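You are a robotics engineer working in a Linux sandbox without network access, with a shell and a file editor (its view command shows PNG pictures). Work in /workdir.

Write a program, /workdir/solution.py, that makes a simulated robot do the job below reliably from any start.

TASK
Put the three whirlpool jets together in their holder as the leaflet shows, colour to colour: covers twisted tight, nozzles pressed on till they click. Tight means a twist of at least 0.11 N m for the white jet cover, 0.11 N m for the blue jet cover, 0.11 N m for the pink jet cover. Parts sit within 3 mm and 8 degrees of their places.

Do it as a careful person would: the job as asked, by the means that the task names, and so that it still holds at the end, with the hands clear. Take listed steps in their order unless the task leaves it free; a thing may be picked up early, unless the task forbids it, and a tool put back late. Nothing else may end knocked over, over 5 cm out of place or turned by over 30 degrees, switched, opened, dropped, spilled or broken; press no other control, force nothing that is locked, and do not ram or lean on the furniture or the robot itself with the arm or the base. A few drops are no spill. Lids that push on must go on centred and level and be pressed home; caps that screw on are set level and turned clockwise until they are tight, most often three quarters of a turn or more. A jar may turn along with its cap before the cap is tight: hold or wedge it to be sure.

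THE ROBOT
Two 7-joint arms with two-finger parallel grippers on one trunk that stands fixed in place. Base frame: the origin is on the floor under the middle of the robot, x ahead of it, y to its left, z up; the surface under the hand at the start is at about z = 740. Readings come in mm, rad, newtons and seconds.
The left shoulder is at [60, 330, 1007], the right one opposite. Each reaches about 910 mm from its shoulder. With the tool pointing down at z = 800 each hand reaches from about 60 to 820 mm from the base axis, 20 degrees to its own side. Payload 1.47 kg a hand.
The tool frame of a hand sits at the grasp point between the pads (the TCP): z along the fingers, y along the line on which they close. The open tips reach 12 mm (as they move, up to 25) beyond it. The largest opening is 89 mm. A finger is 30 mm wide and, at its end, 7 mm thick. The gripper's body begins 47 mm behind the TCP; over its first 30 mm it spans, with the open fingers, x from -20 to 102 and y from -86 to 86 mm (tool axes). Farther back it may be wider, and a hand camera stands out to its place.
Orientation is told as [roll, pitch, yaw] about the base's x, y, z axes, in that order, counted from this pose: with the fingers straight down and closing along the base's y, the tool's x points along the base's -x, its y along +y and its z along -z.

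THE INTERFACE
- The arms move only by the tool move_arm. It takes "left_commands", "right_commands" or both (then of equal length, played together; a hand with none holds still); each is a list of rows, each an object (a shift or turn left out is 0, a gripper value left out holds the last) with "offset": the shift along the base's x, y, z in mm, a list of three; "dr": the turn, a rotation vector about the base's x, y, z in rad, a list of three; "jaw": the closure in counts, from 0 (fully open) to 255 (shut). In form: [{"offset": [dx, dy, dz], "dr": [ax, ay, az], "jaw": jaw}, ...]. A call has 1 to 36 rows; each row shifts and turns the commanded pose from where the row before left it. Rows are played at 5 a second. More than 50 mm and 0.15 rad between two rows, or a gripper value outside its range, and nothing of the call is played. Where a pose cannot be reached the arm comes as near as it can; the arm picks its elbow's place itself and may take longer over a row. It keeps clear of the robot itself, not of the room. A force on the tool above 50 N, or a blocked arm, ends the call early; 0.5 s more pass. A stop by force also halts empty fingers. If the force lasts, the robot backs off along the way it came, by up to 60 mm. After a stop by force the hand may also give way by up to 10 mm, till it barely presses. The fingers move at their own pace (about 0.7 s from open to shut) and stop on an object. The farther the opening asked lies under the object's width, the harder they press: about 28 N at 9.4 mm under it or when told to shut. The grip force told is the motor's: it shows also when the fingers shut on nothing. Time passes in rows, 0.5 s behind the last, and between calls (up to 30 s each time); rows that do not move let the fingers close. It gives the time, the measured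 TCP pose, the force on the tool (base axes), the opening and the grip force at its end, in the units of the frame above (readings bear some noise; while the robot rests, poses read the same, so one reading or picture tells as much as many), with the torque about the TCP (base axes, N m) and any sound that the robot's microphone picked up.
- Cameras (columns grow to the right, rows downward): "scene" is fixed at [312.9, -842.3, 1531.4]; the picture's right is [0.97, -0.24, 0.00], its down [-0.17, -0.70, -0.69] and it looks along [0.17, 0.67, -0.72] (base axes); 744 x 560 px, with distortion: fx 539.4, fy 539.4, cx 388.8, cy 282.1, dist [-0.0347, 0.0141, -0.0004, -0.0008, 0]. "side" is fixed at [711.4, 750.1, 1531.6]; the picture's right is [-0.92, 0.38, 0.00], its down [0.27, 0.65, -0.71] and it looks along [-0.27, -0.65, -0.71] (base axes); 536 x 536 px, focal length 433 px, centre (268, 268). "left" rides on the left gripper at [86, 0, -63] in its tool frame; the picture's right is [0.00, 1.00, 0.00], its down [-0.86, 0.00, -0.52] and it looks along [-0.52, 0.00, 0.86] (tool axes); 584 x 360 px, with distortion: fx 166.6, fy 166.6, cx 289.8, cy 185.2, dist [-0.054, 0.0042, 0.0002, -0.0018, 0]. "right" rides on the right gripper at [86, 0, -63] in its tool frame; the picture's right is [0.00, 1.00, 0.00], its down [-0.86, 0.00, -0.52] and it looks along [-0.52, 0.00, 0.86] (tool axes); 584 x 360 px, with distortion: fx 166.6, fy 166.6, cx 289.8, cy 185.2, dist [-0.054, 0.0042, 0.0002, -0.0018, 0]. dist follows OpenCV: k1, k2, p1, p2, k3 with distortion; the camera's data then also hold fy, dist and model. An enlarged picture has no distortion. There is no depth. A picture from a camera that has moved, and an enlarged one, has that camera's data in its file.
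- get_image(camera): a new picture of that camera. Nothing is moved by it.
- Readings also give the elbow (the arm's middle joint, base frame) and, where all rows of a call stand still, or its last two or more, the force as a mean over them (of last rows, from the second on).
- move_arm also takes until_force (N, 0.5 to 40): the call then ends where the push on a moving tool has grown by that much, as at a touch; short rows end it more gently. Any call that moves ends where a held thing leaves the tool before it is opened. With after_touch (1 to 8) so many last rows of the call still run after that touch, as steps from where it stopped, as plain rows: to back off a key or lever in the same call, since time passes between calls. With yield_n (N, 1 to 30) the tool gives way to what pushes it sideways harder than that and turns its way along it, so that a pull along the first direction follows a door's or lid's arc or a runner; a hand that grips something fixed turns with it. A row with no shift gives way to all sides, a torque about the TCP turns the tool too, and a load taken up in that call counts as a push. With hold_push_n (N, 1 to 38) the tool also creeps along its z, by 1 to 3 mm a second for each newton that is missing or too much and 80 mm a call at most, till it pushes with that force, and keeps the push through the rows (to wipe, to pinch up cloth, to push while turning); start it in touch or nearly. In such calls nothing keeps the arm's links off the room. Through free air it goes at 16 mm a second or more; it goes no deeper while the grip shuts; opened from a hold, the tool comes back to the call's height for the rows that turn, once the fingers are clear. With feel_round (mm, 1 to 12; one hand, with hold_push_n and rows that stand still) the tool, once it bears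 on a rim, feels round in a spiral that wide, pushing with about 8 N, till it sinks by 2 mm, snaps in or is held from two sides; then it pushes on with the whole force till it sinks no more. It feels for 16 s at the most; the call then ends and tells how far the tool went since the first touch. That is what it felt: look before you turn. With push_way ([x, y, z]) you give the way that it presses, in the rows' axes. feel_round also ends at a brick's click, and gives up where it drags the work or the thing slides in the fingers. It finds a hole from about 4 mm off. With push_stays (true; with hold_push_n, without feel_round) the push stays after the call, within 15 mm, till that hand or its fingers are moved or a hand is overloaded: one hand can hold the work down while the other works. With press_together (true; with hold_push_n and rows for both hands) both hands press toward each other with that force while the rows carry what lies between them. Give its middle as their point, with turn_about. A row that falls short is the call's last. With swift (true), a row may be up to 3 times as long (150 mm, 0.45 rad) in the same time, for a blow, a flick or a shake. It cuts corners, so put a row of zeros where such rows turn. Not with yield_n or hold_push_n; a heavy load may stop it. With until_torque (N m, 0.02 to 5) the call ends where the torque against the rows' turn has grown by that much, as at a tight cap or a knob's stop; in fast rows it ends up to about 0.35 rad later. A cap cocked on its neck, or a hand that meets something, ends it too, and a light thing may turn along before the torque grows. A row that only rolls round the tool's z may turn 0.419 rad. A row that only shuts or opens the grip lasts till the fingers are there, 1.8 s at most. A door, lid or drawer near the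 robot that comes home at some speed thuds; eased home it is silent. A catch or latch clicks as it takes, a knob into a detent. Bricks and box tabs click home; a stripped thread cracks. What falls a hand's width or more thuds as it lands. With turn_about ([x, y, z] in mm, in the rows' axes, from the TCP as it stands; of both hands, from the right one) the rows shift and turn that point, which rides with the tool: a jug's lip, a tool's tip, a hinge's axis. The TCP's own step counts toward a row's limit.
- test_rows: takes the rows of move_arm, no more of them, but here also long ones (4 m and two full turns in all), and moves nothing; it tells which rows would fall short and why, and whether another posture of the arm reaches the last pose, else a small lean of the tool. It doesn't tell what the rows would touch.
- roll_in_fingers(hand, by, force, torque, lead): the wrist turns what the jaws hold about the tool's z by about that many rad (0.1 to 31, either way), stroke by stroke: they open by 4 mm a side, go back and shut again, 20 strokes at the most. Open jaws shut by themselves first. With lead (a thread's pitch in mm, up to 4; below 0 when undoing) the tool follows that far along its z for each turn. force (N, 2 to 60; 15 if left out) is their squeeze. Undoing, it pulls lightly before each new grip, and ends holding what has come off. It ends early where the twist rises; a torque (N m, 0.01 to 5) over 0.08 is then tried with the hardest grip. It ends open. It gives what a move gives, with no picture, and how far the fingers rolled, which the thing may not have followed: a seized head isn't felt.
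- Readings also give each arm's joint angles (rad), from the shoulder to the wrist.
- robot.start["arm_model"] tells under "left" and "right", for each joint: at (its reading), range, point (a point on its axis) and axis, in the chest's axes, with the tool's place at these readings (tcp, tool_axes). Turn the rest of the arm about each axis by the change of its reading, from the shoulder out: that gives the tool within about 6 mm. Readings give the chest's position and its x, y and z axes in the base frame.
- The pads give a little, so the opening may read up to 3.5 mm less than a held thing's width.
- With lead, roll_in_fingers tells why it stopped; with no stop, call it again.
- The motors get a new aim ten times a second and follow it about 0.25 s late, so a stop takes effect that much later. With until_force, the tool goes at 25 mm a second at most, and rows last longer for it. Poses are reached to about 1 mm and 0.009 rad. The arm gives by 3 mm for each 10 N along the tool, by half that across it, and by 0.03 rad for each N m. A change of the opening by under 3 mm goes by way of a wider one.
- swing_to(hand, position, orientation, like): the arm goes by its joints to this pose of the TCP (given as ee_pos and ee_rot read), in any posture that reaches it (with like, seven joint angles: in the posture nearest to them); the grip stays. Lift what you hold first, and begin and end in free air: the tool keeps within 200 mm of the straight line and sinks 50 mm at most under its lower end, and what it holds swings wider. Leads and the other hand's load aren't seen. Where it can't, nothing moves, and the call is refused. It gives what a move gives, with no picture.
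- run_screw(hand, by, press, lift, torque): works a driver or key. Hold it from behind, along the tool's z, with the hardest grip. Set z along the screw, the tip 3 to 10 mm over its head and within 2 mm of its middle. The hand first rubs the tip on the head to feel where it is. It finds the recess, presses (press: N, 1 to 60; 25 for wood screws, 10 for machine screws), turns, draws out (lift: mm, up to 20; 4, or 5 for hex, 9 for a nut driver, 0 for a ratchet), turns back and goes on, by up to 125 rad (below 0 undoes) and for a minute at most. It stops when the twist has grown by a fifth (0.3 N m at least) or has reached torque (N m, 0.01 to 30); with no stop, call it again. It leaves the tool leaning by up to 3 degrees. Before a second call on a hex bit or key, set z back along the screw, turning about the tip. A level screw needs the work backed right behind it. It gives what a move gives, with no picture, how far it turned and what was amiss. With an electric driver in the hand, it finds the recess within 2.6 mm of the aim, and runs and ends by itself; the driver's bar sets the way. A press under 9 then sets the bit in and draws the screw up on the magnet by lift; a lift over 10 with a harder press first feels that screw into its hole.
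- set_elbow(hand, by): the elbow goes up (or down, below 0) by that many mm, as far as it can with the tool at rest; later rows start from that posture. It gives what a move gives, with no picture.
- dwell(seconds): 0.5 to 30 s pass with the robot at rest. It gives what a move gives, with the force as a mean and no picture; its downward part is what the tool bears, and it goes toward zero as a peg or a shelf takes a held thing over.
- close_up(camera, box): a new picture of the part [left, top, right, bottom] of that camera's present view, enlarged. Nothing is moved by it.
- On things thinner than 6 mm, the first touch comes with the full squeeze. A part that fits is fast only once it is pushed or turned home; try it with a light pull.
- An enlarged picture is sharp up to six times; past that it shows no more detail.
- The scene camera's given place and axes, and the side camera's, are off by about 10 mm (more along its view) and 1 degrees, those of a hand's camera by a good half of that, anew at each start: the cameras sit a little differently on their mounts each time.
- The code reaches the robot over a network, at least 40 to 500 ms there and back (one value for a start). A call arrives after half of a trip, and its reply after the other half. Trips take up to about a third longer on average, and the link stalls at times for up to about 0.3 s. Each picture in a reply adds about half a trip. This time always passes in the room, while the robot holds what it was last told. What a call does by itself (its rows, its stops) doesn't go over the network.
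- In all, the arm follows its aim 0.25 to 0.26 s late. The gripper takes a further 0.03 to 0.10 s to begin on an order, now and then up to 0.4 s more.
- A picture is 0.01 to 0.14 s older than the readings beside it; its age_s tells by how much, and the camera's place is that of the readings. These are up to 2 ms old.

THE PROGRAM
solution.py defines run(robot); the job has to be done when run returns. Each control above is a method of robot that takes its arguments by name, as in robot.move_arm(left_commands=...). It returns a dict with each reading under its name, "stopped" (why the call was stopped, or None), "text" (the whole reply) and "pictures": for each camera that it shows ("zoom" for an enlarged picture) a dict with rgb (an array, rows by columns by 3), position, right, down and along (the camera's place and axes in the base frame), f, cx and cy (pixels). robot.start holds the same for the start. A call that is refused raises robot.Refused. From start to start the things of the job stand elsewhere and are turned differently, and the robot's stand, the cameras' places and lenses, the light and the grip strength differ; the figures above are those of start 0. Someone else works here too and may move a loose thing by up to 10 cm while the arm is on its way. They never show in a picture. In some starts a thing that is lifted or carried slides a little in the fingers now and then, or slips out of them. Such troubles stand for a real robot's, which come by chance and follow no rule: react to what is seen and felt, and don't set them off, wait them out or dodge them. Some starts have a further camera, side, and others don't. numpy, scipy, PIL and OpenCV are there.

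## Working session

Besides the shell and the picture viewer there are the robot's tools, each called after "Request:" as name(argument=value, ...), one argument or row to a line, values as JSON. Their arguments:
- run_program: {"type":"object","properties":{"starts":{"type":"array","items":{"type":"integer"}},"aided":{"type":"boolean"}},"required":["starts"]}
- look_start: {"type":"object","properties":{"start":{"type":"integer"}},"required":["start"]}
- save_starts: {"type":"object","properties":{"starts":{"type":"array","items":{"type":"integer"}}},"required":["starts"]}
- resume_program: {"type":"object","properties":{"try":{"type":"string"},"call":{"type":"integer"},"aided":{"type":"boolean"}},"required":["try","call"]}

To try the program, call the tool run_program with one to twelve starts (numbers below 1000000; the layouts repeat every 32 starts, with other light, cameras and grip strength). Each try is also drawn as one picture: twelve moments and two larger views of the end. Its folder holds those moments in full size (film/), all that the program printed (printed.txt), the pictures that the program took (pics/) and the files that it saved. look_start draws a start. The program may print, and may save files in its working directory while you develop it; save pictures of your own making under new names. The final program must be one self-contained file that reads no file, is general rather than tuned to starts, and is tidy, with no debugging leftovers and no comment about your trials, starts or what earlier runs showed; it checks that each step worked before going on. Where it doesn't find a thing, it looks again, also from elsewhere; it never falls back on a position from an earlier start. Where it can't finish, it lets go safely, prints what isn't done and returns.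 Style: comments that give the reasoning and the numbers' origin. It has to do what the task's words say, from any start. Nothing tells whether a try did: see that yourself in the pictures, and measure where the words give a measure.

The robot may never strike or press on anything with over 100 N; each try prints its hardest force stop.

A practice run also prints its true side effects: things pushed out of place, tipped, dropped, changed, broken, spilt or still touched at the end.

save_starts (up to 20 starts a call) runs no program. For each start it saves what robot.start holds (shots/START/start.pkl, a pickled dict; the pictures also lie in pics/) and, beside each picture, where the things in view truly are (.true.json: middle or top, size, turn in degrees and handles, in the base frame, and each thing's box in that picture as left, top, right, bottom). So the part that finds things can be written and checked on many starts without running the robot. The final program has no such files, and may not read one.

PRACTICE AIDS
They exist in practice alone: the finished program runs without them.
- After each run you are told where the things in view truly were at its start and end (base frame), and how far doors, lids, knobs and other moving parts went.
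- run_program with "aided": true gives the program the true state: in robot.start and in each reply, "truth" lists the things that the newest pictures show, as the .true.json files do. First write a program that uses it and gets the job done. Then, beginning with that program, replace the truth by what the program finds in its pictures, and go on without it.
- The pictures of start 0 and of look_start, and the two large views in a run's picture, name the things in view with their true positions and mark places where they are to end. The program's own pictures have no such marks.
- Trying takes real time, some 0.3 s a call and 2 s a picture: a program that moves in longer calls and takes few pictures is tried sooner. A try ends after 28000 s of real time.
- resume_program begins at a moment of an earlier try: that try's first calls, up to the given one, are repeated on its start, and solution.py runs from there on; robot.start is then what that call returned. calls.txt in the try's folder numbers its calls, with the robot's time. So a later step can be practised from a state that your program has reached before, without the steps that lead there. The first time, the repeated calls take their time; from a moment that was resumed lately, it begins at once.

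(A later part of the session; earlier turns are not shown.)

```bash
cd /workdir; cat src/i_job.py
```

```text
# ----------------------------------------------------------------------------------------------
# The job
# ----------------------------------------------------------------------------------------------

# A touch: well above the force readings' noise of 1 N, and gentle on the parts.
TOUCH = 8.0
# Twice the 0.11 N m that count as tight; the fingers hold 0.5.
TIGHT = 0.22
STILL = {'offset': [0.0, 0.0, 0.0]}


def upright(pose, z):
    return Pose(at_height(pose.p, z), about_z(pose.yaw))


class Job:
    def __init__(self, robot):
        self.link = Link(robot)
        self.arms = self.link.arms
        self.table = Table()
        self.arm = None     # the arm at work; the other one rests
        self.seats = [Seat(shape, ring, stud) for shape in SHAPES for ring in (2, 0, 1)
                      for stud in ((1, -1) if shape is NOZZLE else (0,))]
        self.done = []

    # Moving about

    def safe_height(self, start, goal, gap=None):
        """The TCP's height that leaves 8 mm over everything within 12 mm of the hand and its load on this way."""
        arm = self.arm
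        points = hand_points(round(arm.gap if gap is None else gap))
        if arm.load:
            points = np.vstack([points, arm.load.pose.apply(arm.load.shape.hull())])
        heights = self.table.heights(12.0)
        flat = arm.path(*(Pose(at_height(end.p, 0.0), end.R) for end in (start, goal)), arm.wound(start), 12.0)
        return min(8.0 - min(clearance(heights, pose, points) for pose in flat), TABLE + 260.0)

    def cross(self, goal, gap=None):
        """Up, across and down to a pose. A load is kept low, so that it comes to no harm if it slips out."""
        arm = self.arm
        z = self.safe_height(arm.aim, goal, gap)
        raised, over = (Pose(at_height(end.p, max(end.p[2], z)), end.R) for end in (arm.aim, goal))
        pace = CARRY if arm.load else FAST
        if raised.p[2] > arm.aim.p[2] + 1:
            arm.go(raised, step=pace / 2)
        arm.go(over, goal, step=(pace, pace / 2), gap=gap)
        self.check_hold()

    def mend_posture(self):
        """The elbow drifts sideways as the hand turns. From 0.7 rad on the shoulder can flip over as the hand
        moves in or out, and then runs into its stop. Tells whether the hand was moved to mend that."""
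        arm = self.arm
        if arm.swivel > 1.3:
            open_air = np.array([450.0, arm.side * 280.0, TABLE + 240.0])
            self.cross(Pose(open_air, tool_axes(arm.bearing(open_air) + arm.side * np.clip(arm.winding, 1.0, 5.0))))
        elif arm.swivel > 0.6 and not arm.load:
            raised = Pose(at_height(arm.aim.p, max(arm.aim.p[2], self.safe_height(arm.aim, arm.aim) + 50)), arm.aim.R)
            if not arm.reaches(raised):
                return False
            arm.go(raised)
        else:
            return False
        arm.raise_elbow()
        return True

    def travel(self, goal, gap=None):
        self.mend_posture()
        self.cross(goal, gap)
        if self.mend_posture():
            self.cross(goal)

    def rest(self, arm):
        """Beside its shoulder and 220 over the table a hand is out of the other one's way."""
        pose = Pose(np.array([340.0, arm.side * 430.0, TABLE + 220.0]), tool_axes(arm.side * 0.8))
        if not arm.is_at(pose):
            self.arm = arm
            self.travel(pose, FULL_GAP)

    def use(self, arm):
        for other in self.arms:
            if other is not arm:
                self.rest(other)
        self.arm = arm

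    # Looking

    def set_up(self):
        holder, _ = max((find_holder(arm.lens) for arm in self.arms), key=lambda found: found[1])
        for arm in self.arms:
            self.use(arm)
            arm.mount, arm.holder = calibrate(holder, calibration_views(arm, holder, 0.0))
            holder = arm.holder
            self.survey(arm)
        self.table.map_ground(holder)

    def scan_from(self, point, lean=0.0):
        """Scan from over a point, or from as near to it as the arm gets."""
        arm = self.arm
        pose = Pose(point, tool_axes(arm.bearing(point) + arm.side * 0.3, lean))
        for _ in range(60):
            if arm.reaches(pose):
                self.travel(pose, None if arm.load else FULL_GAP)
                self.table.scan(arm)
                return
            pose = pose.shifted(level(arm.bearing(point), -10.0 if arm.stretch(pose) > 400 else 10.0))

    def survey(self, arm, shift=0.0):
        """Scan the arm's half of the table: two places before the holder and two beyond it."""
        self.use(arm)
        for x, y, lean in ((-90, 140, 0.0), (-90, 420, 0.0), (170, 420, 0.25), (150, 140, 0.25)):
            self.scan_from(arm.holder.p + [x + shift, arm.side * (y + shift), 205], lean)

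    def see(self, part, reach):
        """A new look at a part of known place. Gives its pose, or None if it isn't within reach of there."""
        shape = part.shape
        view = self.arm.zoom(part.middle, 1.2 * shape.radius + reach + 3)
        for other in self.table.placed:
            if other.shape is NOZZLE and apart(other.middle, part.middle) > 10:
                view.cover(other.pose.apply(NOZZLE.hull(1.0)))
        pose, share = locate(view, shape, part.pose, reach)
        dbg('SEE', shape.name, share, 'moved', pose.p - part.pose.p, 'yaw', np.degrees(wrap(pose.yaw - part.pose.yaw, shape.period or 7)))  #DBG
        return pose if share > FITS else None

    # Taking hold and letting go

    def choose(self, seat):
        """The best grasp of a part for this seat; if none is known, the table is searched again."""
        for shift, arm in [(0.0, None)] + list(product((0.0, -70.0), sorted(self.arms, key=lambda a: a is not self.arm))):
            if arm:
                self.survey(arm, shift)
            grasp = best_grasp(self.table, self.arms, self.arm, [p for p in self.table.loose if seat.takes(p)], seat)
            if grasp:
                return grasp
        raise GiveUp(f'no {seat.shape.name} for it was found within reach')

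    def pick_up(self, seat):
        grasp = self.choose(seat)
        for _ in range(5):
            arm, part, shape = grasp.arm, grasp.part, grasp.part.shape
            self.use(arm)
            dbg('GRASP', arm.name, shape.name, part.pose.p, 'yaw/tip', *yaw_and_tipping(grasp.pose.R), 'wound', arm.wound(grasp.pose), 'stretch', arm.stretch(grasp.pose), 'cost', grasp.cost)  #DBG
            # The last look is taken with the fingertips just over the highest parts, so that it is fresh.
            self.travel(grasp.pose.shifted((42.0 - shape.tips) * UP), FULL_GAP)
            part.pose = Pose(at_height(part.pose.p, arm.holder.p[2]), part.pose.R)
            pose = self.see(part, 12.0)
            if pose is None:
                print(f'The {shape.name} is no longer where it was; looking for it.')
                self.table.loose.remove(part)
                self.scan_from(at_height(part.middle, TABLE + 190.0))
                grasp = self.choose(seat)
                continue
            part.pose = pose
            seen_from, grasp = grasp, best_grasp(self.table, self.arms, arm, [part], seat) or self.choose(seat)
            if grasp.part is part and grasp.arm is arm and np.linalg.norm(rotvec(grasp.pose.R @ seen_from.pose.R.T)) < 0.6:
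                return self.grip(grasp)
        raise Trouble(f'the {seat.shape.name} could not be seen well enough')

    def grip(self, grasp):
        arm, part, shape = grasp.arm, grasp.part, grasp.part.shape
        arm.go(Pose(at_height(grasp.pose.p, arm.aim.p[2]), grasp.pose.R), step=5.0, gap=shape.grip + PLAY)
        touched = arm.lower(grasp.pose.p[2] + 9.0, TOUCH, step=4.5)
        if not touched:
            arm.settle(1.0)
            touched = arm.lower(grasp.pose.p[2], TOUCH)
        if touched and arm.pose.p[2] > grasp.pose.p[2] + 2.0:
            self.table.loose.remove(part)
            raise Trouble(f'the fingers met something on their way down to the {shape.name}')
        if touched:
            arm.move(arm.aim.shifted(1.5 * UP))
        held = arm.pose.inverse() @ part.pose
        arm.set_gap(0.0)
        self.table.loose.remove(part)
        # Closing brings the part to the middle between the fingers.
        arm.load = Part(shape, Pose(held.p * [1, 0, 1], held.R), part.ring)
        dbg('HELD', held.p, 'gap', arm.gap)  #DBG
        self.check_hold()
        self.measure_load()  #DBG
        arm.go(arm.aim.shifted(9.0 * UP), step=3.0)

    def check_hold(self):
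        arm = self.arm
        # The pads give, so the gap may read up to 3.5 less than the part's width.
        if arm.load and not -3.5 < arm.gap - arm.load.shape.grip < 2.5:
            raise Trouble(f'the {arm.load.shape.name} is not in the fingers as it should be (gap {arm.gap:.1f} mm)')

    def measure_load(self):
        """See how the part sits in the fingers; it may have slid along the pads or rocked between them."""
        arm, shape = self.arm, self.arm.load.shape
        guess = arm.pose @ arm.load.pose
        view = arm.zoom(guess.apply([0, 0, shape.height / 2]), 1.2 * shape.radius + 10, with_load=True)
        x, y, z = arm.pose.R.T
        none = np.zeros(3)
        flat = [[*(3 * x), *none], [*y, *none]] + ([[*none, *(0.1 * guess.R[:, 2])]] if shape.marks else [])
        pose = slide_onto_edges(view, guess, shape.round_edges, 3.0, shape.height / 2)
        pose, share = refine(view, pose, shape.edges, flat, (8.0, 4.0, 2.0))
        dbg('LOAD', shape.name, share, (arm.pose.inverse() @ pose).p - arm.load.pose.p, rotvec(pose.R @ guess.R.T) @ arm.pose.R)  #DBG
        # One picture tells a part's distance only to 1 mm, so its height is kept unless it has clearly moved.
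        if share < 0.7 or np.linalg.norm(pose.p - guess.p) > 2.0:
            fits = []
            for rock in (0.0, 0.15, -0.15, 0.3, -0.3, 0.5, -0.5):
                trial = Pose(arm.pose.p + 20 * z, turn(rock * y)) @ guess.shifted(-arm.pose.p - 20 * z)
                trial = slide_onto_edges(view, trial, shape.round_edges, 12.0, shape.height / 2)
                fits.append(refine(view, trial, shape.edges, flat + [[*(5 * z), *none], [*none, *(0.2 * y)]],
                                   (12.0, 6.0, 3.0, 2.0)))
            free, free_share = max(fits, key=lambda fit: fit[1])
            dbg('FREE', shape.name, free_share, (arm.pose.inverse() @ free).p - arm.load.pose.p, rotvec(free.R @ guess.R.T) @ arm.pose.R)  #DBG
            if free_share > share + 0.05:
                pose, share = free, free_share
        if share < 0.5:
            raise Trouble(f'the {shape.name} has shifted in the fingers')
        arm.load.pose = arm.pose.inverse() @ pose

    def let_go(self, rise):
        """Open a little, so that the fingers touch nothing else, and lift them straight off the part."""
        arm = self.arm
        arm.set_gap(arm.gap + 10.0)
        arm.load = None
        arm.go(arm.aim.shifted(12.0 * UP), arm.aim.shifted(rise * UP), step=(4.0, 10.0))

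    def put_down(self, seat):
        """Set the load on the table, from where it is taken anew."""
        arm = self.arm
        tool = resting_place(self.table, self.arms, arm, seat)
        dbg('REST', (tool @ arm.load.pose).p)  #DBG
        self.travel(tool.shifted(14.0 * UP))
        arm.lower(tool.p[2] - 4.0, TOUCH / 2)
        self.check_hold()
        part = Part(arm.load.shape, upright(arm.pose @ arm.load.pose, arm.holder.p[2]), arm.load.ring)
        dbg('SET', (arm.pose @ arm.load.pose).p)  #DBG
        self.let_go(42.0 - part.shape.tips)
        self.table.add(part)

    # Assembling

    def find_seat(self, seat):
        """Look at what is to carry the part. Gives the seat's pose."""
        arm = self.arm
        nominal = seat.pose(arm.holder)
        if seat.shape is HOUSING:
            view = arm.zoom(nominal.apply([10.0, 0.0, 0.0]), 75.0)
            holder, share = refine(view, arm.holder, holder_edges, SLIDE + SPIN, (6.0, 3.0, 2.0))
            dbg('RING', share, seat.pose(holder).p - nominal.p, holder.yaw)  #DBG
            if share < FITS:
                raise Trouble('the ring is not free')
            return seat.pose(holder)
        expected = seat.base.pose(arm.holder)
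        base = self.see(Part(seat.base.shape, expected), 4.0)
        if base is None:
            raise Trouble(f'the {seat.base.shape.name} is not in its place')
        # A cover's studs are taken as seen, whichever end is which; a housing's yaw is that of the slot.
        yaw = expected.yaw + (wrap(base.yaw - expected.yaw, np.pi) if seat.shape is NOZZLE else 0.0)
        return Pose(base.p, about_z(yaw)) @ seat.on_base()

    def line_up(self, seat):
        """Bring the load to 3 mm over its entry. Gives the pose in which it is to end."""
        arm, shape = self.arm, seat.shape
        tool = seating(arm, arm.load.pose, seat, arm.winding)[1]
        look = look_pose(tool, shape)
        z = self.safe_height(look, tool)
        self.travel(Pose(at_height(look.p, z + 4.0), look.R))
        target = self.find_seat(seat)
        if shape.period:
            goal = Pose(target.p, about_z(target.yaw + shape.period * round(
                wrap((tool @ arm.load.pose).yaw - target.yaw) / shape.period)))
        else:
            goal = upright(Pose(target.p, (tool @ arm.load.pose).R), target.p[2])
        tool = goal @ arm.load.pose.inverse()
        arm.go(Pose(at_height(tool.p, z), tool.R), tool.shifted((seat.entry + 10.0) * UP), step=(12.0, 5.0))
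        self.check_hold()
        self.measure_load()
        arm.go((goal @ arm.load.pose.inverse()).shifted((seat.entry + 3.0) * UP), step=1.5)
        arm.settle()
        dbg('LINED', (arm.pose @ arm.load.pose).p - goal.p)  #DBG
        return goal

    def above(self, goal):
        """How far the load's underside is over its seat."""
        return float((self.arm.pose @ self.arm.load.pose).p[2] - goal.p[2])

    def sink(self, goal, depth, force, home):
        """Lower the load to depth under its seat, or till it bears. It has to come within home of its seat."""
        arm = self.arm
        bottom = arm.pose.p[2] - self.above(goal) - depth
        arm.lower(bottom, force)
        dbg('SUNK', (arm.pose @ arm.load.pose).p - goal.p)  #DBG
        if self.above(goal) > home and 'snap' not in str(self.link.reply.get('heard')):
            arm.play([STILL] * 3, hold_push_n=TOUCH, feel_round=4.0)
            arm.aim = arm.pose
            dbg('FELT', (arm.pose @ arm.load.pose).p - goal.p)  #DBG
        self.check_hold()
        if self.above(goal) > home:
            raise Trouble(f'the {arm.load.shape.name} stopped {self.above(goal):.0f} mm over its seat')

    def twist(self, goal):
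        """Turn the cover clockwise under a light push till it is tight."""
        arm = self.arm
        options = dict(hold_push_n=6.0, until_torque=TIGHT, turn_about=((goal.p - arm.pose.p) * [1, 1, 0]).tolist())
        start = yaw_and_tipping(arm.pose.R)[0]
        # The twist begins to grow after 2.4 rad. From there the rows are short, so that the stop is gentle.
        stopped = arm.play([{'dr': [0, 0, -0.13]}] * 18, **options) or arm.play([{'dr': [0, 0, -0.035]}] * 34, **options)
        arm.aim = arm.pose
        turned = (start - yaw_and_tipping(arm.pose.R)[0] + 0.5) % (2 * np.pi) - 0.5
        dbg('TWIST', bool(stopped), turned, self.above(goal), arm.reading('moment'))  #DBG
        self.check_hold()
        if not stopped or turned < COVER_TURN - 0.4:
            raise Trouble(f'the cover did not come tight; it turned by {np.degrees(turned):.0f} degrees')

    def press(self, goal):
        """Press a nozzle till it clicks, which takes about 9 N."""
        arm = self.arm
        bottom = arm.pose.p[2] - self.above(goal) - 9.0
        for force in (15.0, 10.0):
            arm.lower(bottom, force)
            dbg('PRESS', (arm.pose @ arm.load.pose).p - goal.p, self.link.reply.get('heard'))  #DBG
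            if 'snap' in str(self.link.reply.get('heard')):
                return
        raise Trouble(f'the nozzle did not click; it stopped {self.above(goal):.0f} mm over its seat')

    def assemble(self, seat):
        arm, shape = self.arm, seat.shape
        goal = self.line_up(seat)
        if shape is NOZZLE:
            self.press(goal)
        elif shape is COVER:
            self.sink(goal, 2.0, TOUCH, COVER_DRAW + 2.5)
            self.twist(goal)
        else:
            self.sink(goal, 3.0, TOUCH, 2.5)
        # Up till the fingertips are 15 over the jet.
        self.let_go(max(seat.entry, shape.height, COVER.height - COVER_TOP) + 15.0 - shape.tips)
        part = Part(shape, goal, seat.ring)
        arm.go(arm.aim.shifted(15.0 * UP), gap=FULL_GAP, step=5.0)
        pose = self.see(part, 4.0)
        if pose is None or apart(pose.p, goal.p) > 2.5:
            print(f'The {shape.name} is not seen on its seat.')
        self.table.placed.append(part)

    def recover(self, seat):
        """After a step that failed: get the hand clear and empty, and see how things lie."""
        arm = self.arm
        if arm.load and arm.gap < 2.5:
            arm.load = None
        if not arm.load:
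            arm.set_gap(min(arm.gap + 10.0, FULL_GAP))
        here = arm.pose.p
        arm.move(arm.aim.shifted(10.0 * UP), arm.aim.shifted(45.0 * UP), step=(3.0, 10.0))
        if arm.load:
            self.put_down(seat)
        else:
            self.scan_from(at_height(here, TABLE + 190.0))

    def fill(self, seat):
        dbg('=====', seat.shape.name, seat.ring, seat.stud, len(_LOG)); _checkpoint(self)  #DBG
        failed = False
        for _ in range(10):
            try:
                if failed:
                    self.recover(seat)
                failed = False
                self.pick_up(seat)
                if seating(self.arm, self.arm.load.pose, seat, 0.0):
                    return self.assemble(seat)
                self.put_down(seat)
            except Trouble as trouble:
                print(f'{self.link.reply["clock"]:.0f} s: {trouble}.')
                dbg('TROUBLE', trouble)  #DBG
                failed = True
        raise GiveUp('it failed again and again')

    def work(self):
        for seat in self.seats:
            if seat not in self.done:
                self.fill(seat)
                self.done.append(seat)
        for arm in sorted(self.arms, key=lambda a: a is not self.arm):
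            self.rest(arm)


def run(robot):
    job = Job(robot)
    job.set_up()
    job.work()
```

```bash
cd /workdir; cat src/c_view.py src/e_calib.py
```

```text
# ----------------------------------------------------------------------------------------------
# Pictures
# ----------------------------------------------------------------------------------------------

class View:
    """One picture and its camera.

    mount is the error of the camera's given pose: a rotation vector and a shift, in its own axes.
    """

    def __init__(self, picture, mount=np.zeros(6)):
        self.rgb = np.ascontiguousarray(picture['rgb'], dtype=np.uint8)
        axes = np.column_stack([picture['right'], picture['down'], picture['along']])
        self.given = Pose(np.array(picture['position'], float), Rotation.from_matrix(axes).as_matrix())
        self.f = np.array([picture['f'], picture.get('fy', picture['f'])], float)
        # cx and cy count from the picture's corner, array indices from the first pixel's middle.
        self.centre = np.array([picture['cx'], picture['cy']], float) - 0.5
        self.dist = picture.get('dist')
        self.covered = np.zeros(self.rgb.shape[:2], np.uint8)
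        self.set_mount(mount)
        # The square root evens out the grain between dark and bright parts.
        self.tone = cv2.GaussianBlur(np.sqrt(self.rgb.astype(np.float32)), (0, 0), 0.8)
        self.slope_u = cv2.Sobel(self.tone, cv2.CV_32F, 1, 0, scale=0.125)
        self.slope_v = cv2.Sobel(self.tone, cv2.CV_32F, 0, 1, scale=0.125)
        self.grain = max(float(np.median(np.linalg.norm(self.slope_u, axis=2))), 0.02)

    def set_mount(self, mount):
        self.camera = self.given @ Pose(np.array(mount[3:6], float), turn(mount[:3]))

    def project(self, points):
        q = (np.asarray(points, float) - self.camera.p) @ self.camera.R
        u = q[..., :2] / np.maximum(q[..., 2:], 1e-3)
        if self.dist is not None:
            k1, k2, p1, p2, k3 = self.dist
            x, y = np.clip(u[..., :1], -4, 4), np.clip(u[..., 1:], -4, 4)
            r2 = x * x + y * y
            u = u * (1 + r2 * (k1 + r2 * (k2 + r2 * k3))) + np.concatenate(
                [2 * p1 * x * y + p2 * (r2 + 2 * x * x), p1 * (r2 + 2 * y * y) + 2 * p2 * x * y], -1)
        return u * self.f + self.centre

    def on_plane(self, pixel, z):
        """Where the ray through a pixel of an undistorted picture meets the height z."""
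        ray = self.camera.R @ np.append((pixel - self.centre) / self.f, 1.0)
        return self.camera.p + ray * (z - self.camera.p[2]) / ray[2]

    def pixel_size(self, point):
        return float((point - self.camera.p) @ self.camera.R[:, 2] / self.f[0])

    def shows(self, pixels, margin=3):
        rows, cols = self.covered.shape
        u, v = pixels[..., 0], pixels[..., 1]
        inside = (u > margin) & (u < cols - 1 - margin) & (v > margin) & (v < rows - 1 - margin)
        return inside & (self.covered[np.clip(v, 0, rows - 1).astype(int), np.clip(u, 0, cols - 1).astype(int)] == 0)

    def cover(self, corners):
        """Leave out what lies behind the convex body with these corners."""
        outline = cv2.convexHull(np.clip(self.project(corners), -5000, 5000).astype(np.int32))
        cv2.fillConvexPoly(self.covered, outline, 1)

    @staticmethod
    def sample(image, pixels):
        grid = pixels.reshape(len(pixels), -1, 2).astype(np.float32)
        values = cv2.remap(image, grid[..., 0], grid[..., 1], cv2.INTER_LINEAR, borderMode=cv2.BORDER_REPLICATE)
        return values.reshape(pixels.shape[:-1] + image.shape[2:])

    def colours_at(self, points):
        """The colours at these points in space, and which of them the picture shows."""
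        pixels = self.project(points)
        return self.sample(self.rgb, pixels).astype(np.float32), self.shows(pixels, 1)

    def contrast(self, pixels, normals):
        """Strength of an edge across the normals; pixels is [edge point, trial, 2]."""
        slope = (self.sample(self.slope_u, pixels) * normals[:, None, :1]
                 + self.sample(self.slope_v, pixels) * normals[:, None, 1:])
        return np.linalg.norm(slope, axis=-1)

    def outline(self, pose, edges):
        """The edge points that the picture shows, with their pixels and normals."""
        pixels = self.project(pose.apply(edges[:, :3]))
        along = self.project(pose.apply(edges[:, :3] + 0.05 * edges[:, 3:])) - pixels
        along /= np.maximum(np.linalg.norm(along, axis=1), 1e-9)[:, None]
        keep = self.shows(pixels)
        return edges[keep, :3], pixels[keep], along[keep, ::-1] * [1, -1]

    def support(self, pose, edges):
        """Mean edge strength along an outline, from 0 to 1; strong edges don't outvote weak ones."""
        _, pixels, normals = self.outline(pose, edges)
        if len(pixels) == 0:
            return 0.0
        strength = self.contrast(pixels[:, None], normals)
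        return float(np.mean(strength / (strength + 6 * self.grain)))

    def best_shift(self, pose, edges, reach):
        """The shift in pixels, by up to reach mm, that lays an outline best on the picture's edges."""
        _, pixels, normals = self.outline(pose, edges)
        if len(pixels) < 8:
            return np.zeros(2)
        pixels, normals = pixels[::1 + len(pixels) // 200], normals[::1 + len(pixels) // 200]
        steps = 1.5 * np.arange(1, min(reach / self.pixel_size(pose.p) / 1.5, 60) + 1)
        steps = np.concatenate([-steps[::-1], [0.0], steps])
        shifts = np.stack(np.meshgrid(steps, steps), -1).reshape(-1, 2)
        strength = self.contrast(pixels[:, None] + shifts, normals)
        return shifts[np.argmax(np.mean(strength / (strength + 6 * self.grain), axis=0))]

    def match(self, pose, edges, reach, shift=np.zeros(2)):
        """Pair each edge point with the clearest edge within reach pixels across it.

        Gives the points, the pixels found, the normals, and how many points were in view.
        """
        points, pixels, normals = self.outline(pose, edges)
        if len(points) == 0:
            return points, pixels, normals, 0
        pixels = pixels + shift
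        steps = np.arange(-reach, reach + 0.1, 0.5)
        strength = self.contrast(pixels[:, None] + steps[None, :, None] * normals[:, None], normals)
        peak = (strength[:, 1:-1] >= strength[:, :-2]) & (strength[:, 1:-1] > strength[:, 2:])
        merit = strength[:, 1:-1] * peak * np.exp(-0.5 * (steps[1:-1] / reach) ** 2)
        row, k = np.arange(len(points)), np.argmax(merit, axis=1) + 1
        before, top, after = strength[row, k - 1], strength[row, k], strength[row, k + 1]
        good = peak[row, k - 1] & (top > 3 * self.grain)
        offset = steps[k] + 0.25 * (before - after) / np.minimum(before - 2 * top + after, -1e-6)
        return points[good], (pixels + offset[:, None] * normals)[good], normals[good], len(points)

    def misfit(self, pose, matches):
        """Distance in pixels of each matched edge point from its edge."""
        points, pixels, normals, _ = matches
        return np.sum((self.project(pose.apply(points)) - pixels) * normals, axis=1)


def refine(view, pose, edges_from, freedom, reaches=(4.0, 2.5, 2.0)):
    """Fit a pose to the picture's edges. Gives the pose and the share of its outline that fits.

    edges_from(eye) gives the model's edge points as seen from eye, both in the model's frame.
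    freedom holds rows of [shift, turn], each one standard deviation of what may be off.
    """
    freedom = np.array(freedom, float)

    def moved(x):
        step = x @ freedom
        return Pose(pose.p + step[:3], turn(step[3:]) @ pose.R)

    x = np.zeros(len(freedom))
    for reach in reaches:
        now = moved(x)
        matches = view.match(now, edges_from(now.inverse().apply(view.camera.p)), reach)
        if len(matches[0]) < 12:
            return now, 0.0
        x = least_squares(lambda v: np.append(view.misfit(moved(v), matches), 0.5 * v), x,
                          loss='cauchy', f_scale=0.25 * reach, max_nfev=12).x
    close = max(1.0, 0.3 / view.pixel_size(pose.p))
    return moved(x), float(np.sum(np.abs(view.misfit(moved(x), matches)) < close) / matches[3])


def slide_onto_edges(view, pose, edges_from, reach, z):
    """Shift a pose horizontally to where its outline, of mean height z, fits best."""
    shift = view.best_shift(pose, edges_from(pose.inverse().apply(view.camera.p)), reach)
    middle = pose.p + z * UP
    return pose.shifted(view.on_plane(view.project(middle) + shift, middle[2]) - middle)


SLIDE = [[5, 0, 0, 0, 0, 0], [0, 5, 0, 0, 0, 0]]
SPIN = [[0, 0, 0, 0, 0, 0.1]]
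RISE = [[0, 0, 3, 0, 0, 0]]
ROCK = [[0, 0, 0, 0.1, 0, 0], [0, 0, 0, 0, 0.1, 0]]


def plan_grid(x_range, y_range, z, cell):
    """Points of a horizontal grid, indexed [x, y]."""
    x, y = np.meshgrid(np.arange(*x_range, cell), np.arange(*y_range, cell), indexing='ij')
    return np.dstack([x, y, np.full(x.shape, float(z))])


def find_holder(view):
    """Search the whole table for three dark rings in a row. Gives the pose and the correlation."""
    cell = 3.0
    grid = plan_grid((100, 1100), (-750, 750), TABLE + 12, cell)
    colours, seen = view.colours_at(grid)
    grey = np.log(colours.max(axis=2) + 10)
    dark = np.clip(cv2.blur(grey, (11, 11)) - grey, -0.5, 0.5) * seen
    local = plan_grid((-201, 202), (-201, 202), 0, cell)
    best = (-1.0, None)
    for yaw in np.radians(np.arange(-90, 90, 3.0)):
        q = local @ about_z(yaw)
        radius = np.hypot(q[..., 0], q[..., 1] - np.clip(np.round(q[..., 1] / RING_PITCH), -1, 1) * RING_PITCH)
        pattern = cv2.GaussianBlur((np.abs(radius - 48) < 4.5).astype(np.float32), (0, 0), 1.0)
        pattern -= cv2.blur(pattern, (11, 11))
        score = cv2.matchTemplate(dark.astype(np.float32), pattern, cv2.TM_CCORR) / np.sum(pattern ** 2)
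        i, j = np.unravel_index(np.argmax(score), score.shape)
        if score[i, j] > best[0]:
            middle = grid[i + len(local) // 2, j + len(local) // 2]
            best = (float(score[i, j]), Pose(at_height(middle, TABLE), about_z(yaw)))
    score, pose = best
    # The rings look the same from both ends; the coloured labels lie on the side of the slots.
    poses = [pose, Pose(pose.p, pose.R @ about_z(np.pi))]
    return max(poses, key=lambda p: np.ptp(np.diff(np.log(label_colours(view, p) + 5)), axis=0).sum()), score


def label_colours(view, holder):
    spots = plan_grid((-3, 3.1), (-15, 15.1), LABEL_TOP, 3.0).reshape(-1, 3)
    return np.array([np.median(view.colours_at(holder.apply(spots + [LABEL_X, y, 0]))[0], axis=0)
                     for y in (-RING_PITCH, 0.0, RING_PITCH)])


# ----------------------------------------------------------------------------------------------
# The hand cameras sit several mm and half a degree off their given places, which is more than
# the parts' play. The holder, seen from several sides, tells by how much.
# ----------------------------------------------------------------------------------------------

def holder_in_view(view, holder):
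    """Fit the holder to one picture, from several guesses at its distance and yaw. Gives pose and share."""
    fits = []
    for yaw, nearer in product((0.0, 0.04, -0.04), (0.0, 9.0, -9.0)):
        guess = Pose(holder.p - nearer * view.camera.R[:, 2], about_z(yaw) @ holder.R)
        seen = slide_onto_edges(view, guess, holder_edges, 25.0, PLATE_TOP)
        seen, _ = refine(view, seen, holder_edges, SLIDE + SPIN + [[0, 0, 10, 0, 0, 0]], (8.0, 5.0, 3.0))
        fits.append(refine(view, seen, holder_edges, SLIDE + SPIN + RISE + ROCK))
        if fits[-1][1] > 0.85:
            break
    return max(fits, key=lambda fit: fit[1])


def holder_matches(view, holder):
    return view.match(holder, holder_edges(holder.inverse().apply(view.camera.p)), 2.0)


def adjust(mount, holder, views, matches):
    """Find the mount and the holder's pose that fit all views at once."""
    def placed(x):
        return Pose(x[6:9], about_z(x[9]))

    def misfit(x):
        errors = []
        for view, pairs in zip(views, matches):
            view.set_mount(x[:6])
            errors.append(view.misfit(placed(x), pairs))
        errors = np.concatenate(errors)
        # Errors beyond half a pixel count less. What the task says of the mount, and of the table's
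        # height, keeps the fits sane while there are few views.
        return np.concatenate([errors / (1 + (2 * errors) ** 2) ** 0.25, x[:3] / 0.01, x[3:6] / 5.0, [x[8] - TABLE]])

    x = least_squares(misfit, np.concatenate([mount, holder.p, [holder.yaw]]), x_scale='jac', max_nfev=40).x
    misfit(x)
    return x[:6], placed(x)


def calibration_views(arm, holder, offset):
    """Pictures of the two rings on the arm's own side.

    Turning the hand tells the camera's sideways error, leaning it the error in height, and a change
    of distance its error in direction. Rows: winding, lean, height, set-back.
    """
    target = holder.apply([-20.0, 0.0, 0.0]) + [0.0, arm.side * (RING_PITCH / 2 + offset), 0.0]
    bearing = arm.bearing(target)
    for wound, lean, height, back in ((0.45, 0.0, 220, 0), (0.45, 0.0, 110, 10), (1.7, 0.0, 110, 10),
                                      (3.1, 0.0, 110, 10), (3.1, -0.5, 120, 40)):
        arm.go(Pose(target - level(bearing, back) + (height + offset) * UP,
                    tool_axes(bearing + arm.side * wound, lean)), gap=FULL_GAP)
        yield arm.zoom(target, 95.0)


def calibrate(holder, pictures):
    """Gives the camera's mount and the holder's pose, or raises Trouble if the pictures disagree."""
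    mount, views, matches = np.zeros(6), [], []
    for view in pictures:
        view.set_mount(mount)
        seen, share = holder_in_view(view, holder)
        if share > 0.7:
            views.append(view)
            matches.append(holder_matches(view, seen))
            mount, holder = adjust(mount, holder, views, matches)
    if len(views) >= 4:
        matches = [holder_matches(view, holder) for view in views]
        mount, holder = adjust(mount, holder, views, matches)
        shares = [np.sum(np.abs(view.misfit(holder, pairs)) < 1.0) / pairs[3] for view, pairs in zip(views, matches)]
        dbg('CAL', np.array(shares), mount[:3] * 1000, mount[3:], holder.p, holder.yaw)  #DBG
        if min(shares) > 0.65 and np.abs(mount[:3]).max() < 0.05 and np.abs(mount[3:]).max() < 20:
            return mount, holder
    raise Trouble('the pictures of the holder do not agree')
```

```bash
cd /workdir; cat src/f_table.py src/g_parts.py; cat work/dbg.py work/lib.py work/lg.sh work/pc.py
```

```text
# ----------------------------------------------------------------------------------------------
# Finding the parts: whatever hides the table's own colour is a thing, and an enlarged picture of
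# it tells which
# ----------------------------------------------------------------------------------------------

CELL = 2.0
MAP = plan_grid((100, 1150), (-800, 800), TABLE + 5, CELL)


def hue(colours):
    """Red and blue against green, as logarithms: the same in light and in shade."""
    tone = np.log(np.asarray(colours, float) + 8)
    return tone[..., ::2] - tone[..., 1:2]


def holder_distance(holder, points):
    """Horizontal distance from the holder's plate; below zero over it."""
    q = holder.inverse().apply(points)
    dx = np.abs(q[..., 0] - np.mean(PLATE_X)) - np.ptp(PLATE_X) / 2
    dy = np.abs(q[..., 1]) - PLATE_Y
    return np.hypot(np.maximum(dx, 0), np.maximum(dy, 0)) + np.minimum(np.maximum(dx, dy), 0)


def table_hue(view, holder):
    """The table's colour in this camera, taken from a band round the holder."""
    colours, seen = view.colours_at(MAP)
    return np.median(hue(colours[seen & (np.abs(holder_distance(holder, MAP) - 60) < 45)]), axis=0)


def bare_table(view, colour):
    """Where on the map a picture shows bare table, and where it shows anything."""
    colours, seen = view.colours_at(MAP)
    # Beyond 65 degrees from the vertical a part's picture is smeared over too much table.
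    eye = view.camera.p
    seen &= np.hypot(MAP[..., 0] - eye[0], MAP[..., 1] - eye[1]) < 2.1 * (eye[2] - TABLE)
    # As a share of the table's own saturation, its sheen reads 0.65, the bush 0.45 and white 0.15.
    hues = cv2.GaussianBlur(hue(colours).astype(np.float32), (0, 0), 0.8)
    share = hues @ colour / (colour @ colour)
    like = seen & (np.linalg.norm(hues - share[..., None] * colour, axis=2) < 0.12) & (np.abs(share - 1.1) < 0.6)
    # The sheen changes slowly from place to place, so each cell is compared with its surroundings too.
    around = cv2.blur(share * like, (25, 25)) / np.maximum(cv2.blur(like.astype(float), (25, 25)), 1e-3)
    return ndimage.binary_opening(like & (share > 0.75 * around), np.ones((2, 2))), seen


def islands(bare, known):
    """Middles and radii of the round patches that hide the table, the largest first."""
    things = ndimage.binary_closing(known & ~bare, np.ones((3, 3)))
    depth = cv2.distanceTransform(things.astype(np.uint8), cv2.DIST_L2, 5) * CELL
    peaks = np.argwhere((depth == ndimage.maximum_filter(depth, 7)) & (depth > 5.0) & (depth < 64.0))
    found = []
    for i, j in sorted(peaks, key=lambda peak: -depth[peak[0], peak[1]]):
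        middle, radius = MAP[i, j], float(depth[i, j])
        if any(apart(middle, other) < 1.25 * size + 8 for other, size in found):
            continue
        cells = np.round(arc(1.2 * radius + 12, 0)[:, :2] / CELL + [i, j]).astype(int)
        cells = tuple(np.clip(cells, 0, np.array(bare.shape) - 1).T)
        # A part has table round it, where that can be seen; the corner of a big thing hasn't.
        if bare[cells].mean() > max(0.3, 0.55 * known[cells].mean()):
            found.append((middle, radius))
    return found


# Shares of an outline that lie on edges: a part's own model gives 0.7 or more, any other under 0.55.
FITS = 0.58
# A lug or stud in view has a support of 0.8 or more; other edges in its place give under 0.7.
MARKS_SHOW = 0.73


def find_yaw(view, shape, pose):
    """Turn a part's pose about its axis till its lug or studs lie on edges. Gives pose and support."""
    best = (0.0, pose)
    for angle in np.arange(0.0, shape.period, 0.025):
        trial = Pose(pose.p, pose.R @ about_z(angle))
        marks = shape.marks(trial.inverse().apply(view.camera.p))
        if len(marks) >= 12:
            best = max(best, (view.support(trial, marks), trial), key=lambda pair: pair[0])
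    return best[1], best[0]


def locate(view, shape, guess, reach):
    """Fit an upright part of known height within reach of a guess. Gives the pose and the share that fits."""
    pose = slide_onto_edges(view, guess, shape.round_edges, reach, shape.height / 2)
    pose, share = refine(view, pose, shape.round_edges, SLIDE)
    if shape.marks and share > 0.5:
        turned, support = find_yaw(view, shape, pose)
        dbg('   yaw', shape.name, support)  #DBG
        if support > MARKS_SHOW:
            pose, _ = refine(view, turned, shape.edges, SLIDE + SPIN)
        else:
            # Marks that don't show lie on the far side.
            pose = Pose(pose.p, about_z(heading(pose.p - view.camera.p)))
    return pose, share


def skin_hue(view, shape, pose):
    colours, seen = view.colours_at(pose.apply(arc(*shape.skin)[:, :3]))
    return np.median(hue(colours[seen] if seen.any() else colours), axis=0)


def identify(view, middle, radius, table, labels):
    """Which part, if any, is the patch of that middle and radius on the map?"""
    fits = []
    for shape in SHAPES:
        # A patch is wider than its part by what the part hides, or narrower where it is cut off.
        if 0.55 * radius < shape.radius < 1.7 * radius + 2:
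            guess = Pose(at_height(view.on_plane(view.project(middle), table + shape.profile[-1][1] / 2), table))
            pose, share = locate(view, shape, guess, 0.4 * shape.radius + 6)
            fits.append((share, shape, pose))
    dbg('  ident', middle[:2], radius, [(f[1].name, round(f[0], 2)) for f in fits])  #DBG
    share, shape, pose = max(fits, key=lambda fit: fit[0], default=(0.0, None, None))
    if share < FITS:
        return None
    if shape in (BUSH, IMPELLER):
        return Part(shape, pose)
    return Part(shape, pose, int(np.argmin(np.linalg.norm(labels - skin_hue(view, shape, pose), axis=1))))


def cell(points):
    """Map indices of points."""
    index = np.round((np.asarray(points)[..., :2] - MAP[0, 0, :2]) / CELL).astype(int)
    return tuple(np.clip(index[..., k], 0, MAP.shape[k] - 1) for k in (0, 1))


def paint(grid, points, value):
    """Raise the cells within the convex outline of these points to a value."""
    inside = np.zeros(grid.shape, np.uint8)
    cv2.fillConvexPoly(inside, cv2.convexHull(np.column_stack(cell(points)[::-1]).astype(np.int32)), 1)
    inside = inside.view(bool)
    grid[inside] = np.maximum(grid[inside], value)


class Table:
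    """What is known of the table: where it is bare, what stands on it and which parts lie on it."""

    def __init__(self):
        self.bare = np.zeros(MAP.shape[:2], bool)
        self.ground = np.full(MAP.shape[:2], TABLE - 2, np.float32)
        self.loose, self.placed = [], []

    def scan(self, arm):
        """Take stock of what the arm's camera sees from where it is."""
        view = arm.look()
        if arm.table_hue is None:
            arm.table_hue, arm.label_hues = table_hue(view, arm.holder), hue(label_colours(view, arm.holder))
        bare, seen = bare_table(view, arm.table_hue)
        self.bare |= bare
        self.loose = [part for part in self.loose if not bare[cell(part.middle)]]
        for middle, radius in islands(bare, seen & (holder_distance(arm.holder, MAP) > 4)):
            steep = apart(middle, view.camera.p) < 1.4 * (view.camera.p[2] - TABLE)
            if steep and not any(apart(middle, part.middle) < part.shape.radius + 14 for part in self.loose):
                part = identify(arm.zoom(middle + 5 * UP, 1.4 * radius + 14), middle, radius,
                                arm.holder.p[2], arm.label_hues)
                if part:
                    self.add(part)

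    def add(self, part):
        dbg('FOUND', part.shape.name, part.ring, part.pose.p, np.degrees(part.pose.yaw), part.pose.tilt)  #DBG
        self.loose = [other for other in self.loose if apart(other.middle, part.middle) > 12] + [part]
        paint(self.bare, part.pose.apply(part.shape.hull(12.0)), True)

    def map_ground(self, holder):
        """Heights of the holder and of the big things that hide the table behind it.

        Single pictures don't tell their height. The box is 90 high; the leaflet leans back by 35
        degrees, so it rises by 1.43 for each mm behind its foot. Each thing is taken as high as both.
        """
        things = ndimage.binary_opening(~self.bare & (holder_distance(holder, MAP) > 20), np.ones((11, 11)))
        numbers, _ = ndimage.label(things)
        things &= np.bincount(numbers.ravel())[numbers] * CELL ** 2 > 3500
        rows = np.arange(len(things))[:, None]
        behind = CELL * (rows - np.maximum.accumulate(np.where(things, 0, rows), axis=0))
        # What has no table in front of it is the floor beside the table.
        things &= np.maximum.accumulate(self.bare, axis=0)
        self.ground = np.where(things, TABLE + np.clip(1.43 * behind, 90, 300), TABLE - 2).astype(np.float32)
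        paint(self.ground, holder.apply(box_corners(PLATE_X, (-PLATE_Y, PLATE_Y), (0,))), TABLE + RING_TOP)

    def heights(self, margin, without=None):
        """The top of whatever stands within margin of each cell."""
        size = 2 * int(round(margin / CELL)) + 1
        heights = cv2.dilate(self.ground, cv2.getStructuringElement(cv2.MORPH_ELLIPSE, (size, size)))
        for part in self.loose + self.placed:
            if part is not without:
                paint(heights, part.pose.apply(part.shape.hull(margin)), part.top + 2.0)
        return heights




# ---- development only
import pickle as _pk, traceback as _tb, time as _tm
_LOG=[]; _DBG=open('debug.txt','w')
def dbg(*a):
    print(*[np.round(x,2).tolist() if isinstance(x,np.ndarray) else round(x,3) if isinstance(x,float) else x for x in a],file=_DBG,flush=True)
_call0=Link.call
def _call(self,name,**a):
    r=_call0(self,name,**a)
    _LOG.append((name,a,{k:v for k,v in r.items() if k!='pictures'},list(r.get('pictures',{}))))
    if r.get('pictures'): dbg('  #%d pic %s'%(len(_LOG),name))
    elif 'left_ee_pos' in r:
        h=a.get('hand') or ('left' if 'left_commands' in a else 'right')
        extra=[l for l in r['text'].split('\n') if not l.startswith(('clock','left_','right_','chest')) and 'joints allow' not in l]
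        o={k:v for k,v in a.items() if 'commands' not in k}
        dbg('  #%d t%.0f %s n%d %s p%s r%s F%s M%s gap %.1f/%.0f j7 %.2f %s'%(len(_LOG),r['clock'],h[0],len(a.get(h+'_commands',[])),o or '',r[h+'_ee_pos'],r[h+'_ee_rot'],r.get(h+'_mean force',r[h+'_contact_force']),r[h+'_moment'][2],r[h+'_finger_gap'],r[h+'_grasp_force'],r[h+'_joint angles'][6],' | '.join(extra)[:400]))
    return r
Link.call=_call
def _save(robot):
    _pk.dump(({k:v for k,v in robot.start.items() if k!='pictures'},_LOG),open('log.pkl','wb'))
def _checkpoint(job):
    T=job.table; P=lambda p:(p.shape.name,p.pose.p,p.pose.R,p.ring)
    _pk.dump(dict(bare=np.packbits(T.bare),loose=[P(p) for p in T.loose],placed=[P(p) for p in T.placed],done=len(job.done),arm=job.arm.name,
        arms=[(a.mount,a.holder.p,a.holder.R,a.table_hue,a.label_hues,a.aim.p,a.aim.R) for a in job.arms]),open('cp_%d.pkl'%len(_LOG),'wb'))
import glob, json, pickle, sys, time
from PIL import Image
import os
if os.path.exists("/workdir/work/a.png"): os.remove("/workdir/work/a.png")
_src=''.join(open(f).read() for f in sorted(glob.glob('/workdir/src/[a-y]_*.py')))
open('/workdir/work/_all.py','w').write(_src+'''
VERBOSE=[True]
def dbg(*a):
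    if VERBOSE[0]: print(*[np.round(x,2).tolist() if isinstance(x,np.ndarray) else round(x,3) if isinstance(x,float) else x for x in a])
''')
from _all import *
def load(path):
    d=json.load(open(path+'.json')); d['rgb']=np.array(Image.open(path+'.png').convert('RGB')); return d
def over(view,items,sc=2,gam=.7):
    im=cv2.resize((255*(view.rgb/255.)**gam).astype(np.uint8),None,fx=sc,fy=sc,interpolation=cv2.INTER_CUBIC)
    for pose,e,col in items:
        for u in (view.outline(pose,e)[1]+.5)*sc-.5: cv2.circle(im,(int(round(u[0])),int(round(u[1]))),1 if sc>1 else 0,col,-1)
    return im
def tile(ims,cols,out='/workdir/work/a.png'):
    h=max(i.shape[0] for i in ims); w=max(i.shape[1] for i in ims)
    W=np.zeros((h*((len(ims)+cols-1)//cols),w*cols,3),np.uint8)
    for k,i in enumerate(ims): W[h*(k//cols):h*(k//cols)+i.shape[0],w*(k%cols):w*(k%cols)+i.shape[1]]=i
    Image.fromarray(W).save(out)
def picmap(run):
    s,log=pickle.load(open(run+'/log.pkl','rb'))
    files=[f[:-4] for f in sorted(glob.glob(run+'/pics/*.png'),key=lambda f:int(os.path.basename(f).split('_')[0])) if not os.path.basename(f).startswith('000')]
    calls=[i+1 for i,l in enumerate(log) if l[3]]
    return dict(zip(calls[::-1],files[::-1])),log
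class Run:
    """offline access to a run's pictures with calibration"""
    def __init__(s,run):
        s.dir='/workdir/runs/'+run; s.m,s.log=picmap(s.dir); s.cal={}
        f=s.dir+'/cal.pkl'
        if os.path.exists(f): s.cal=pickle.load(open(f,'rb')); return
        h0=max((find_holder(View(load(s.dir+'/pics/000_'+h))) for h in('left','right')),key=lambda x:x[1])[0]
        for h in('left','right'):
            try: s.cal[h]=calibrate(h0,[s.view(c,np.zeros(6)) for c in s.zooms(h)[:5]])
            except Trouble as t: print(h,t)
        pickle.dump(s.cal,open(f,'wb'))
    def zooms(s,h): return [c for c in sorted(s.m) if s.log[c-1][1]['camera']==h and s.log[c-1][0]=='close_up']
    def hand(s,c): return s.log[c-1][1]['camera']
    def state(s,c):
        r=[l[2] for l in s.log[:c] if 'left_ee_pos' in l[2]][-1]; h=s.hand(c)
        return Pose(np.array(r[h+'_ee_pos']),Rotation.from_euler('xyz',r[h+'_ee_rot']).as_matrix()@tool_axes(0)),r[h+'_finger_gap']
    def view(s,c,M=None):
        c=min(k for k in s.m if k>=c)
        if M is None: M=s.cal[s.hand(c)][0]
        v=View(load(s.m[c]),M); P,g=s.state(c); mg=.7 if M.any() else 10
        for corners in hand_hulls(g): v.cover(P.apply(corners+mg*np.sign(corners-corners.mean(0))))
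        return v
    def wides(s): return [c for c in sorted(s.m) if s.log[c-1][0]=='get_image' and s.hand(c) in('left','right')]
def truth(st): return json.load(open('/workdir/shots/%d/pics/000_scene.true.json'%st))['things']
def logpics(run,pat):
    """call numbers of the pictures just before debug lines that start with pat"""
    out=[];last=None
    for l in open('/workdir/runs/'+run+'/debug.txt'):
        if ' pic ' in l: last=int(l.split()[0][1:])
        if l.startswith(pat) and last not in out: out.append(last)
    return out
class JRun(Run):
    def __init__(s,run):
        s.dir='/workdir/runs/'+run; s.m,s.log=picmap(s.dir)
        cp=pickle.load(open(sorted(glob.glob(s.dir+'/cp_*.pkl'))[0],'rb'))
        s.cal={h:(a[0],Pose(a[1],a[2])) for h,a in zip(('left','right'),cp['arms'])}
#!/bin/bash
# lg.sh run from to : compact log between call numbers
awk -v a=$2 -v b=$3 '/^  #/{c=substr($1,2)+0} c>=a && c<=b' /workdir/runs/$1/debug.txt | grep -vE "^  +(yaw|ident)" | sed -E "s/, /,/g; s/ r\[[^]]*\]//; s/ j7 [-0-9.]+//; s/; the commanded pose is now the measured one//; s/'turn_about':[^]]*\]//" | cut -c1-${4:-170}
import sys; sys.path.insert(0,'/workdir/work')
from lib import *
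# pc.py run cols scale calls...
m,log=picmap('/workdir/runs/'+sys.argv[1]); sc=float(sys.argv[3]); ims=[]
for c in sys.argv[4:]:
    c=str(min(k for k in m if k>=int(c)))
    im=load(m[int(c)])['rgb']; im=(255*(im/255.)**.75).astype(np.uint8)
    if im.shape[0]==360: im=im[::-1,::-1]
    im=cv2.resize(np.ascontiguousarray(im),None,fx=sc,fy=sc,interpolation=cv2.INTER_AREA if sc<1 else cv2.INTER_CUBIC)
    cv2.putText(im,c,(3,14),0,.5,(255,255,0),1); ims.append(im)
tile(ims,int(sys.argv[2]))
```

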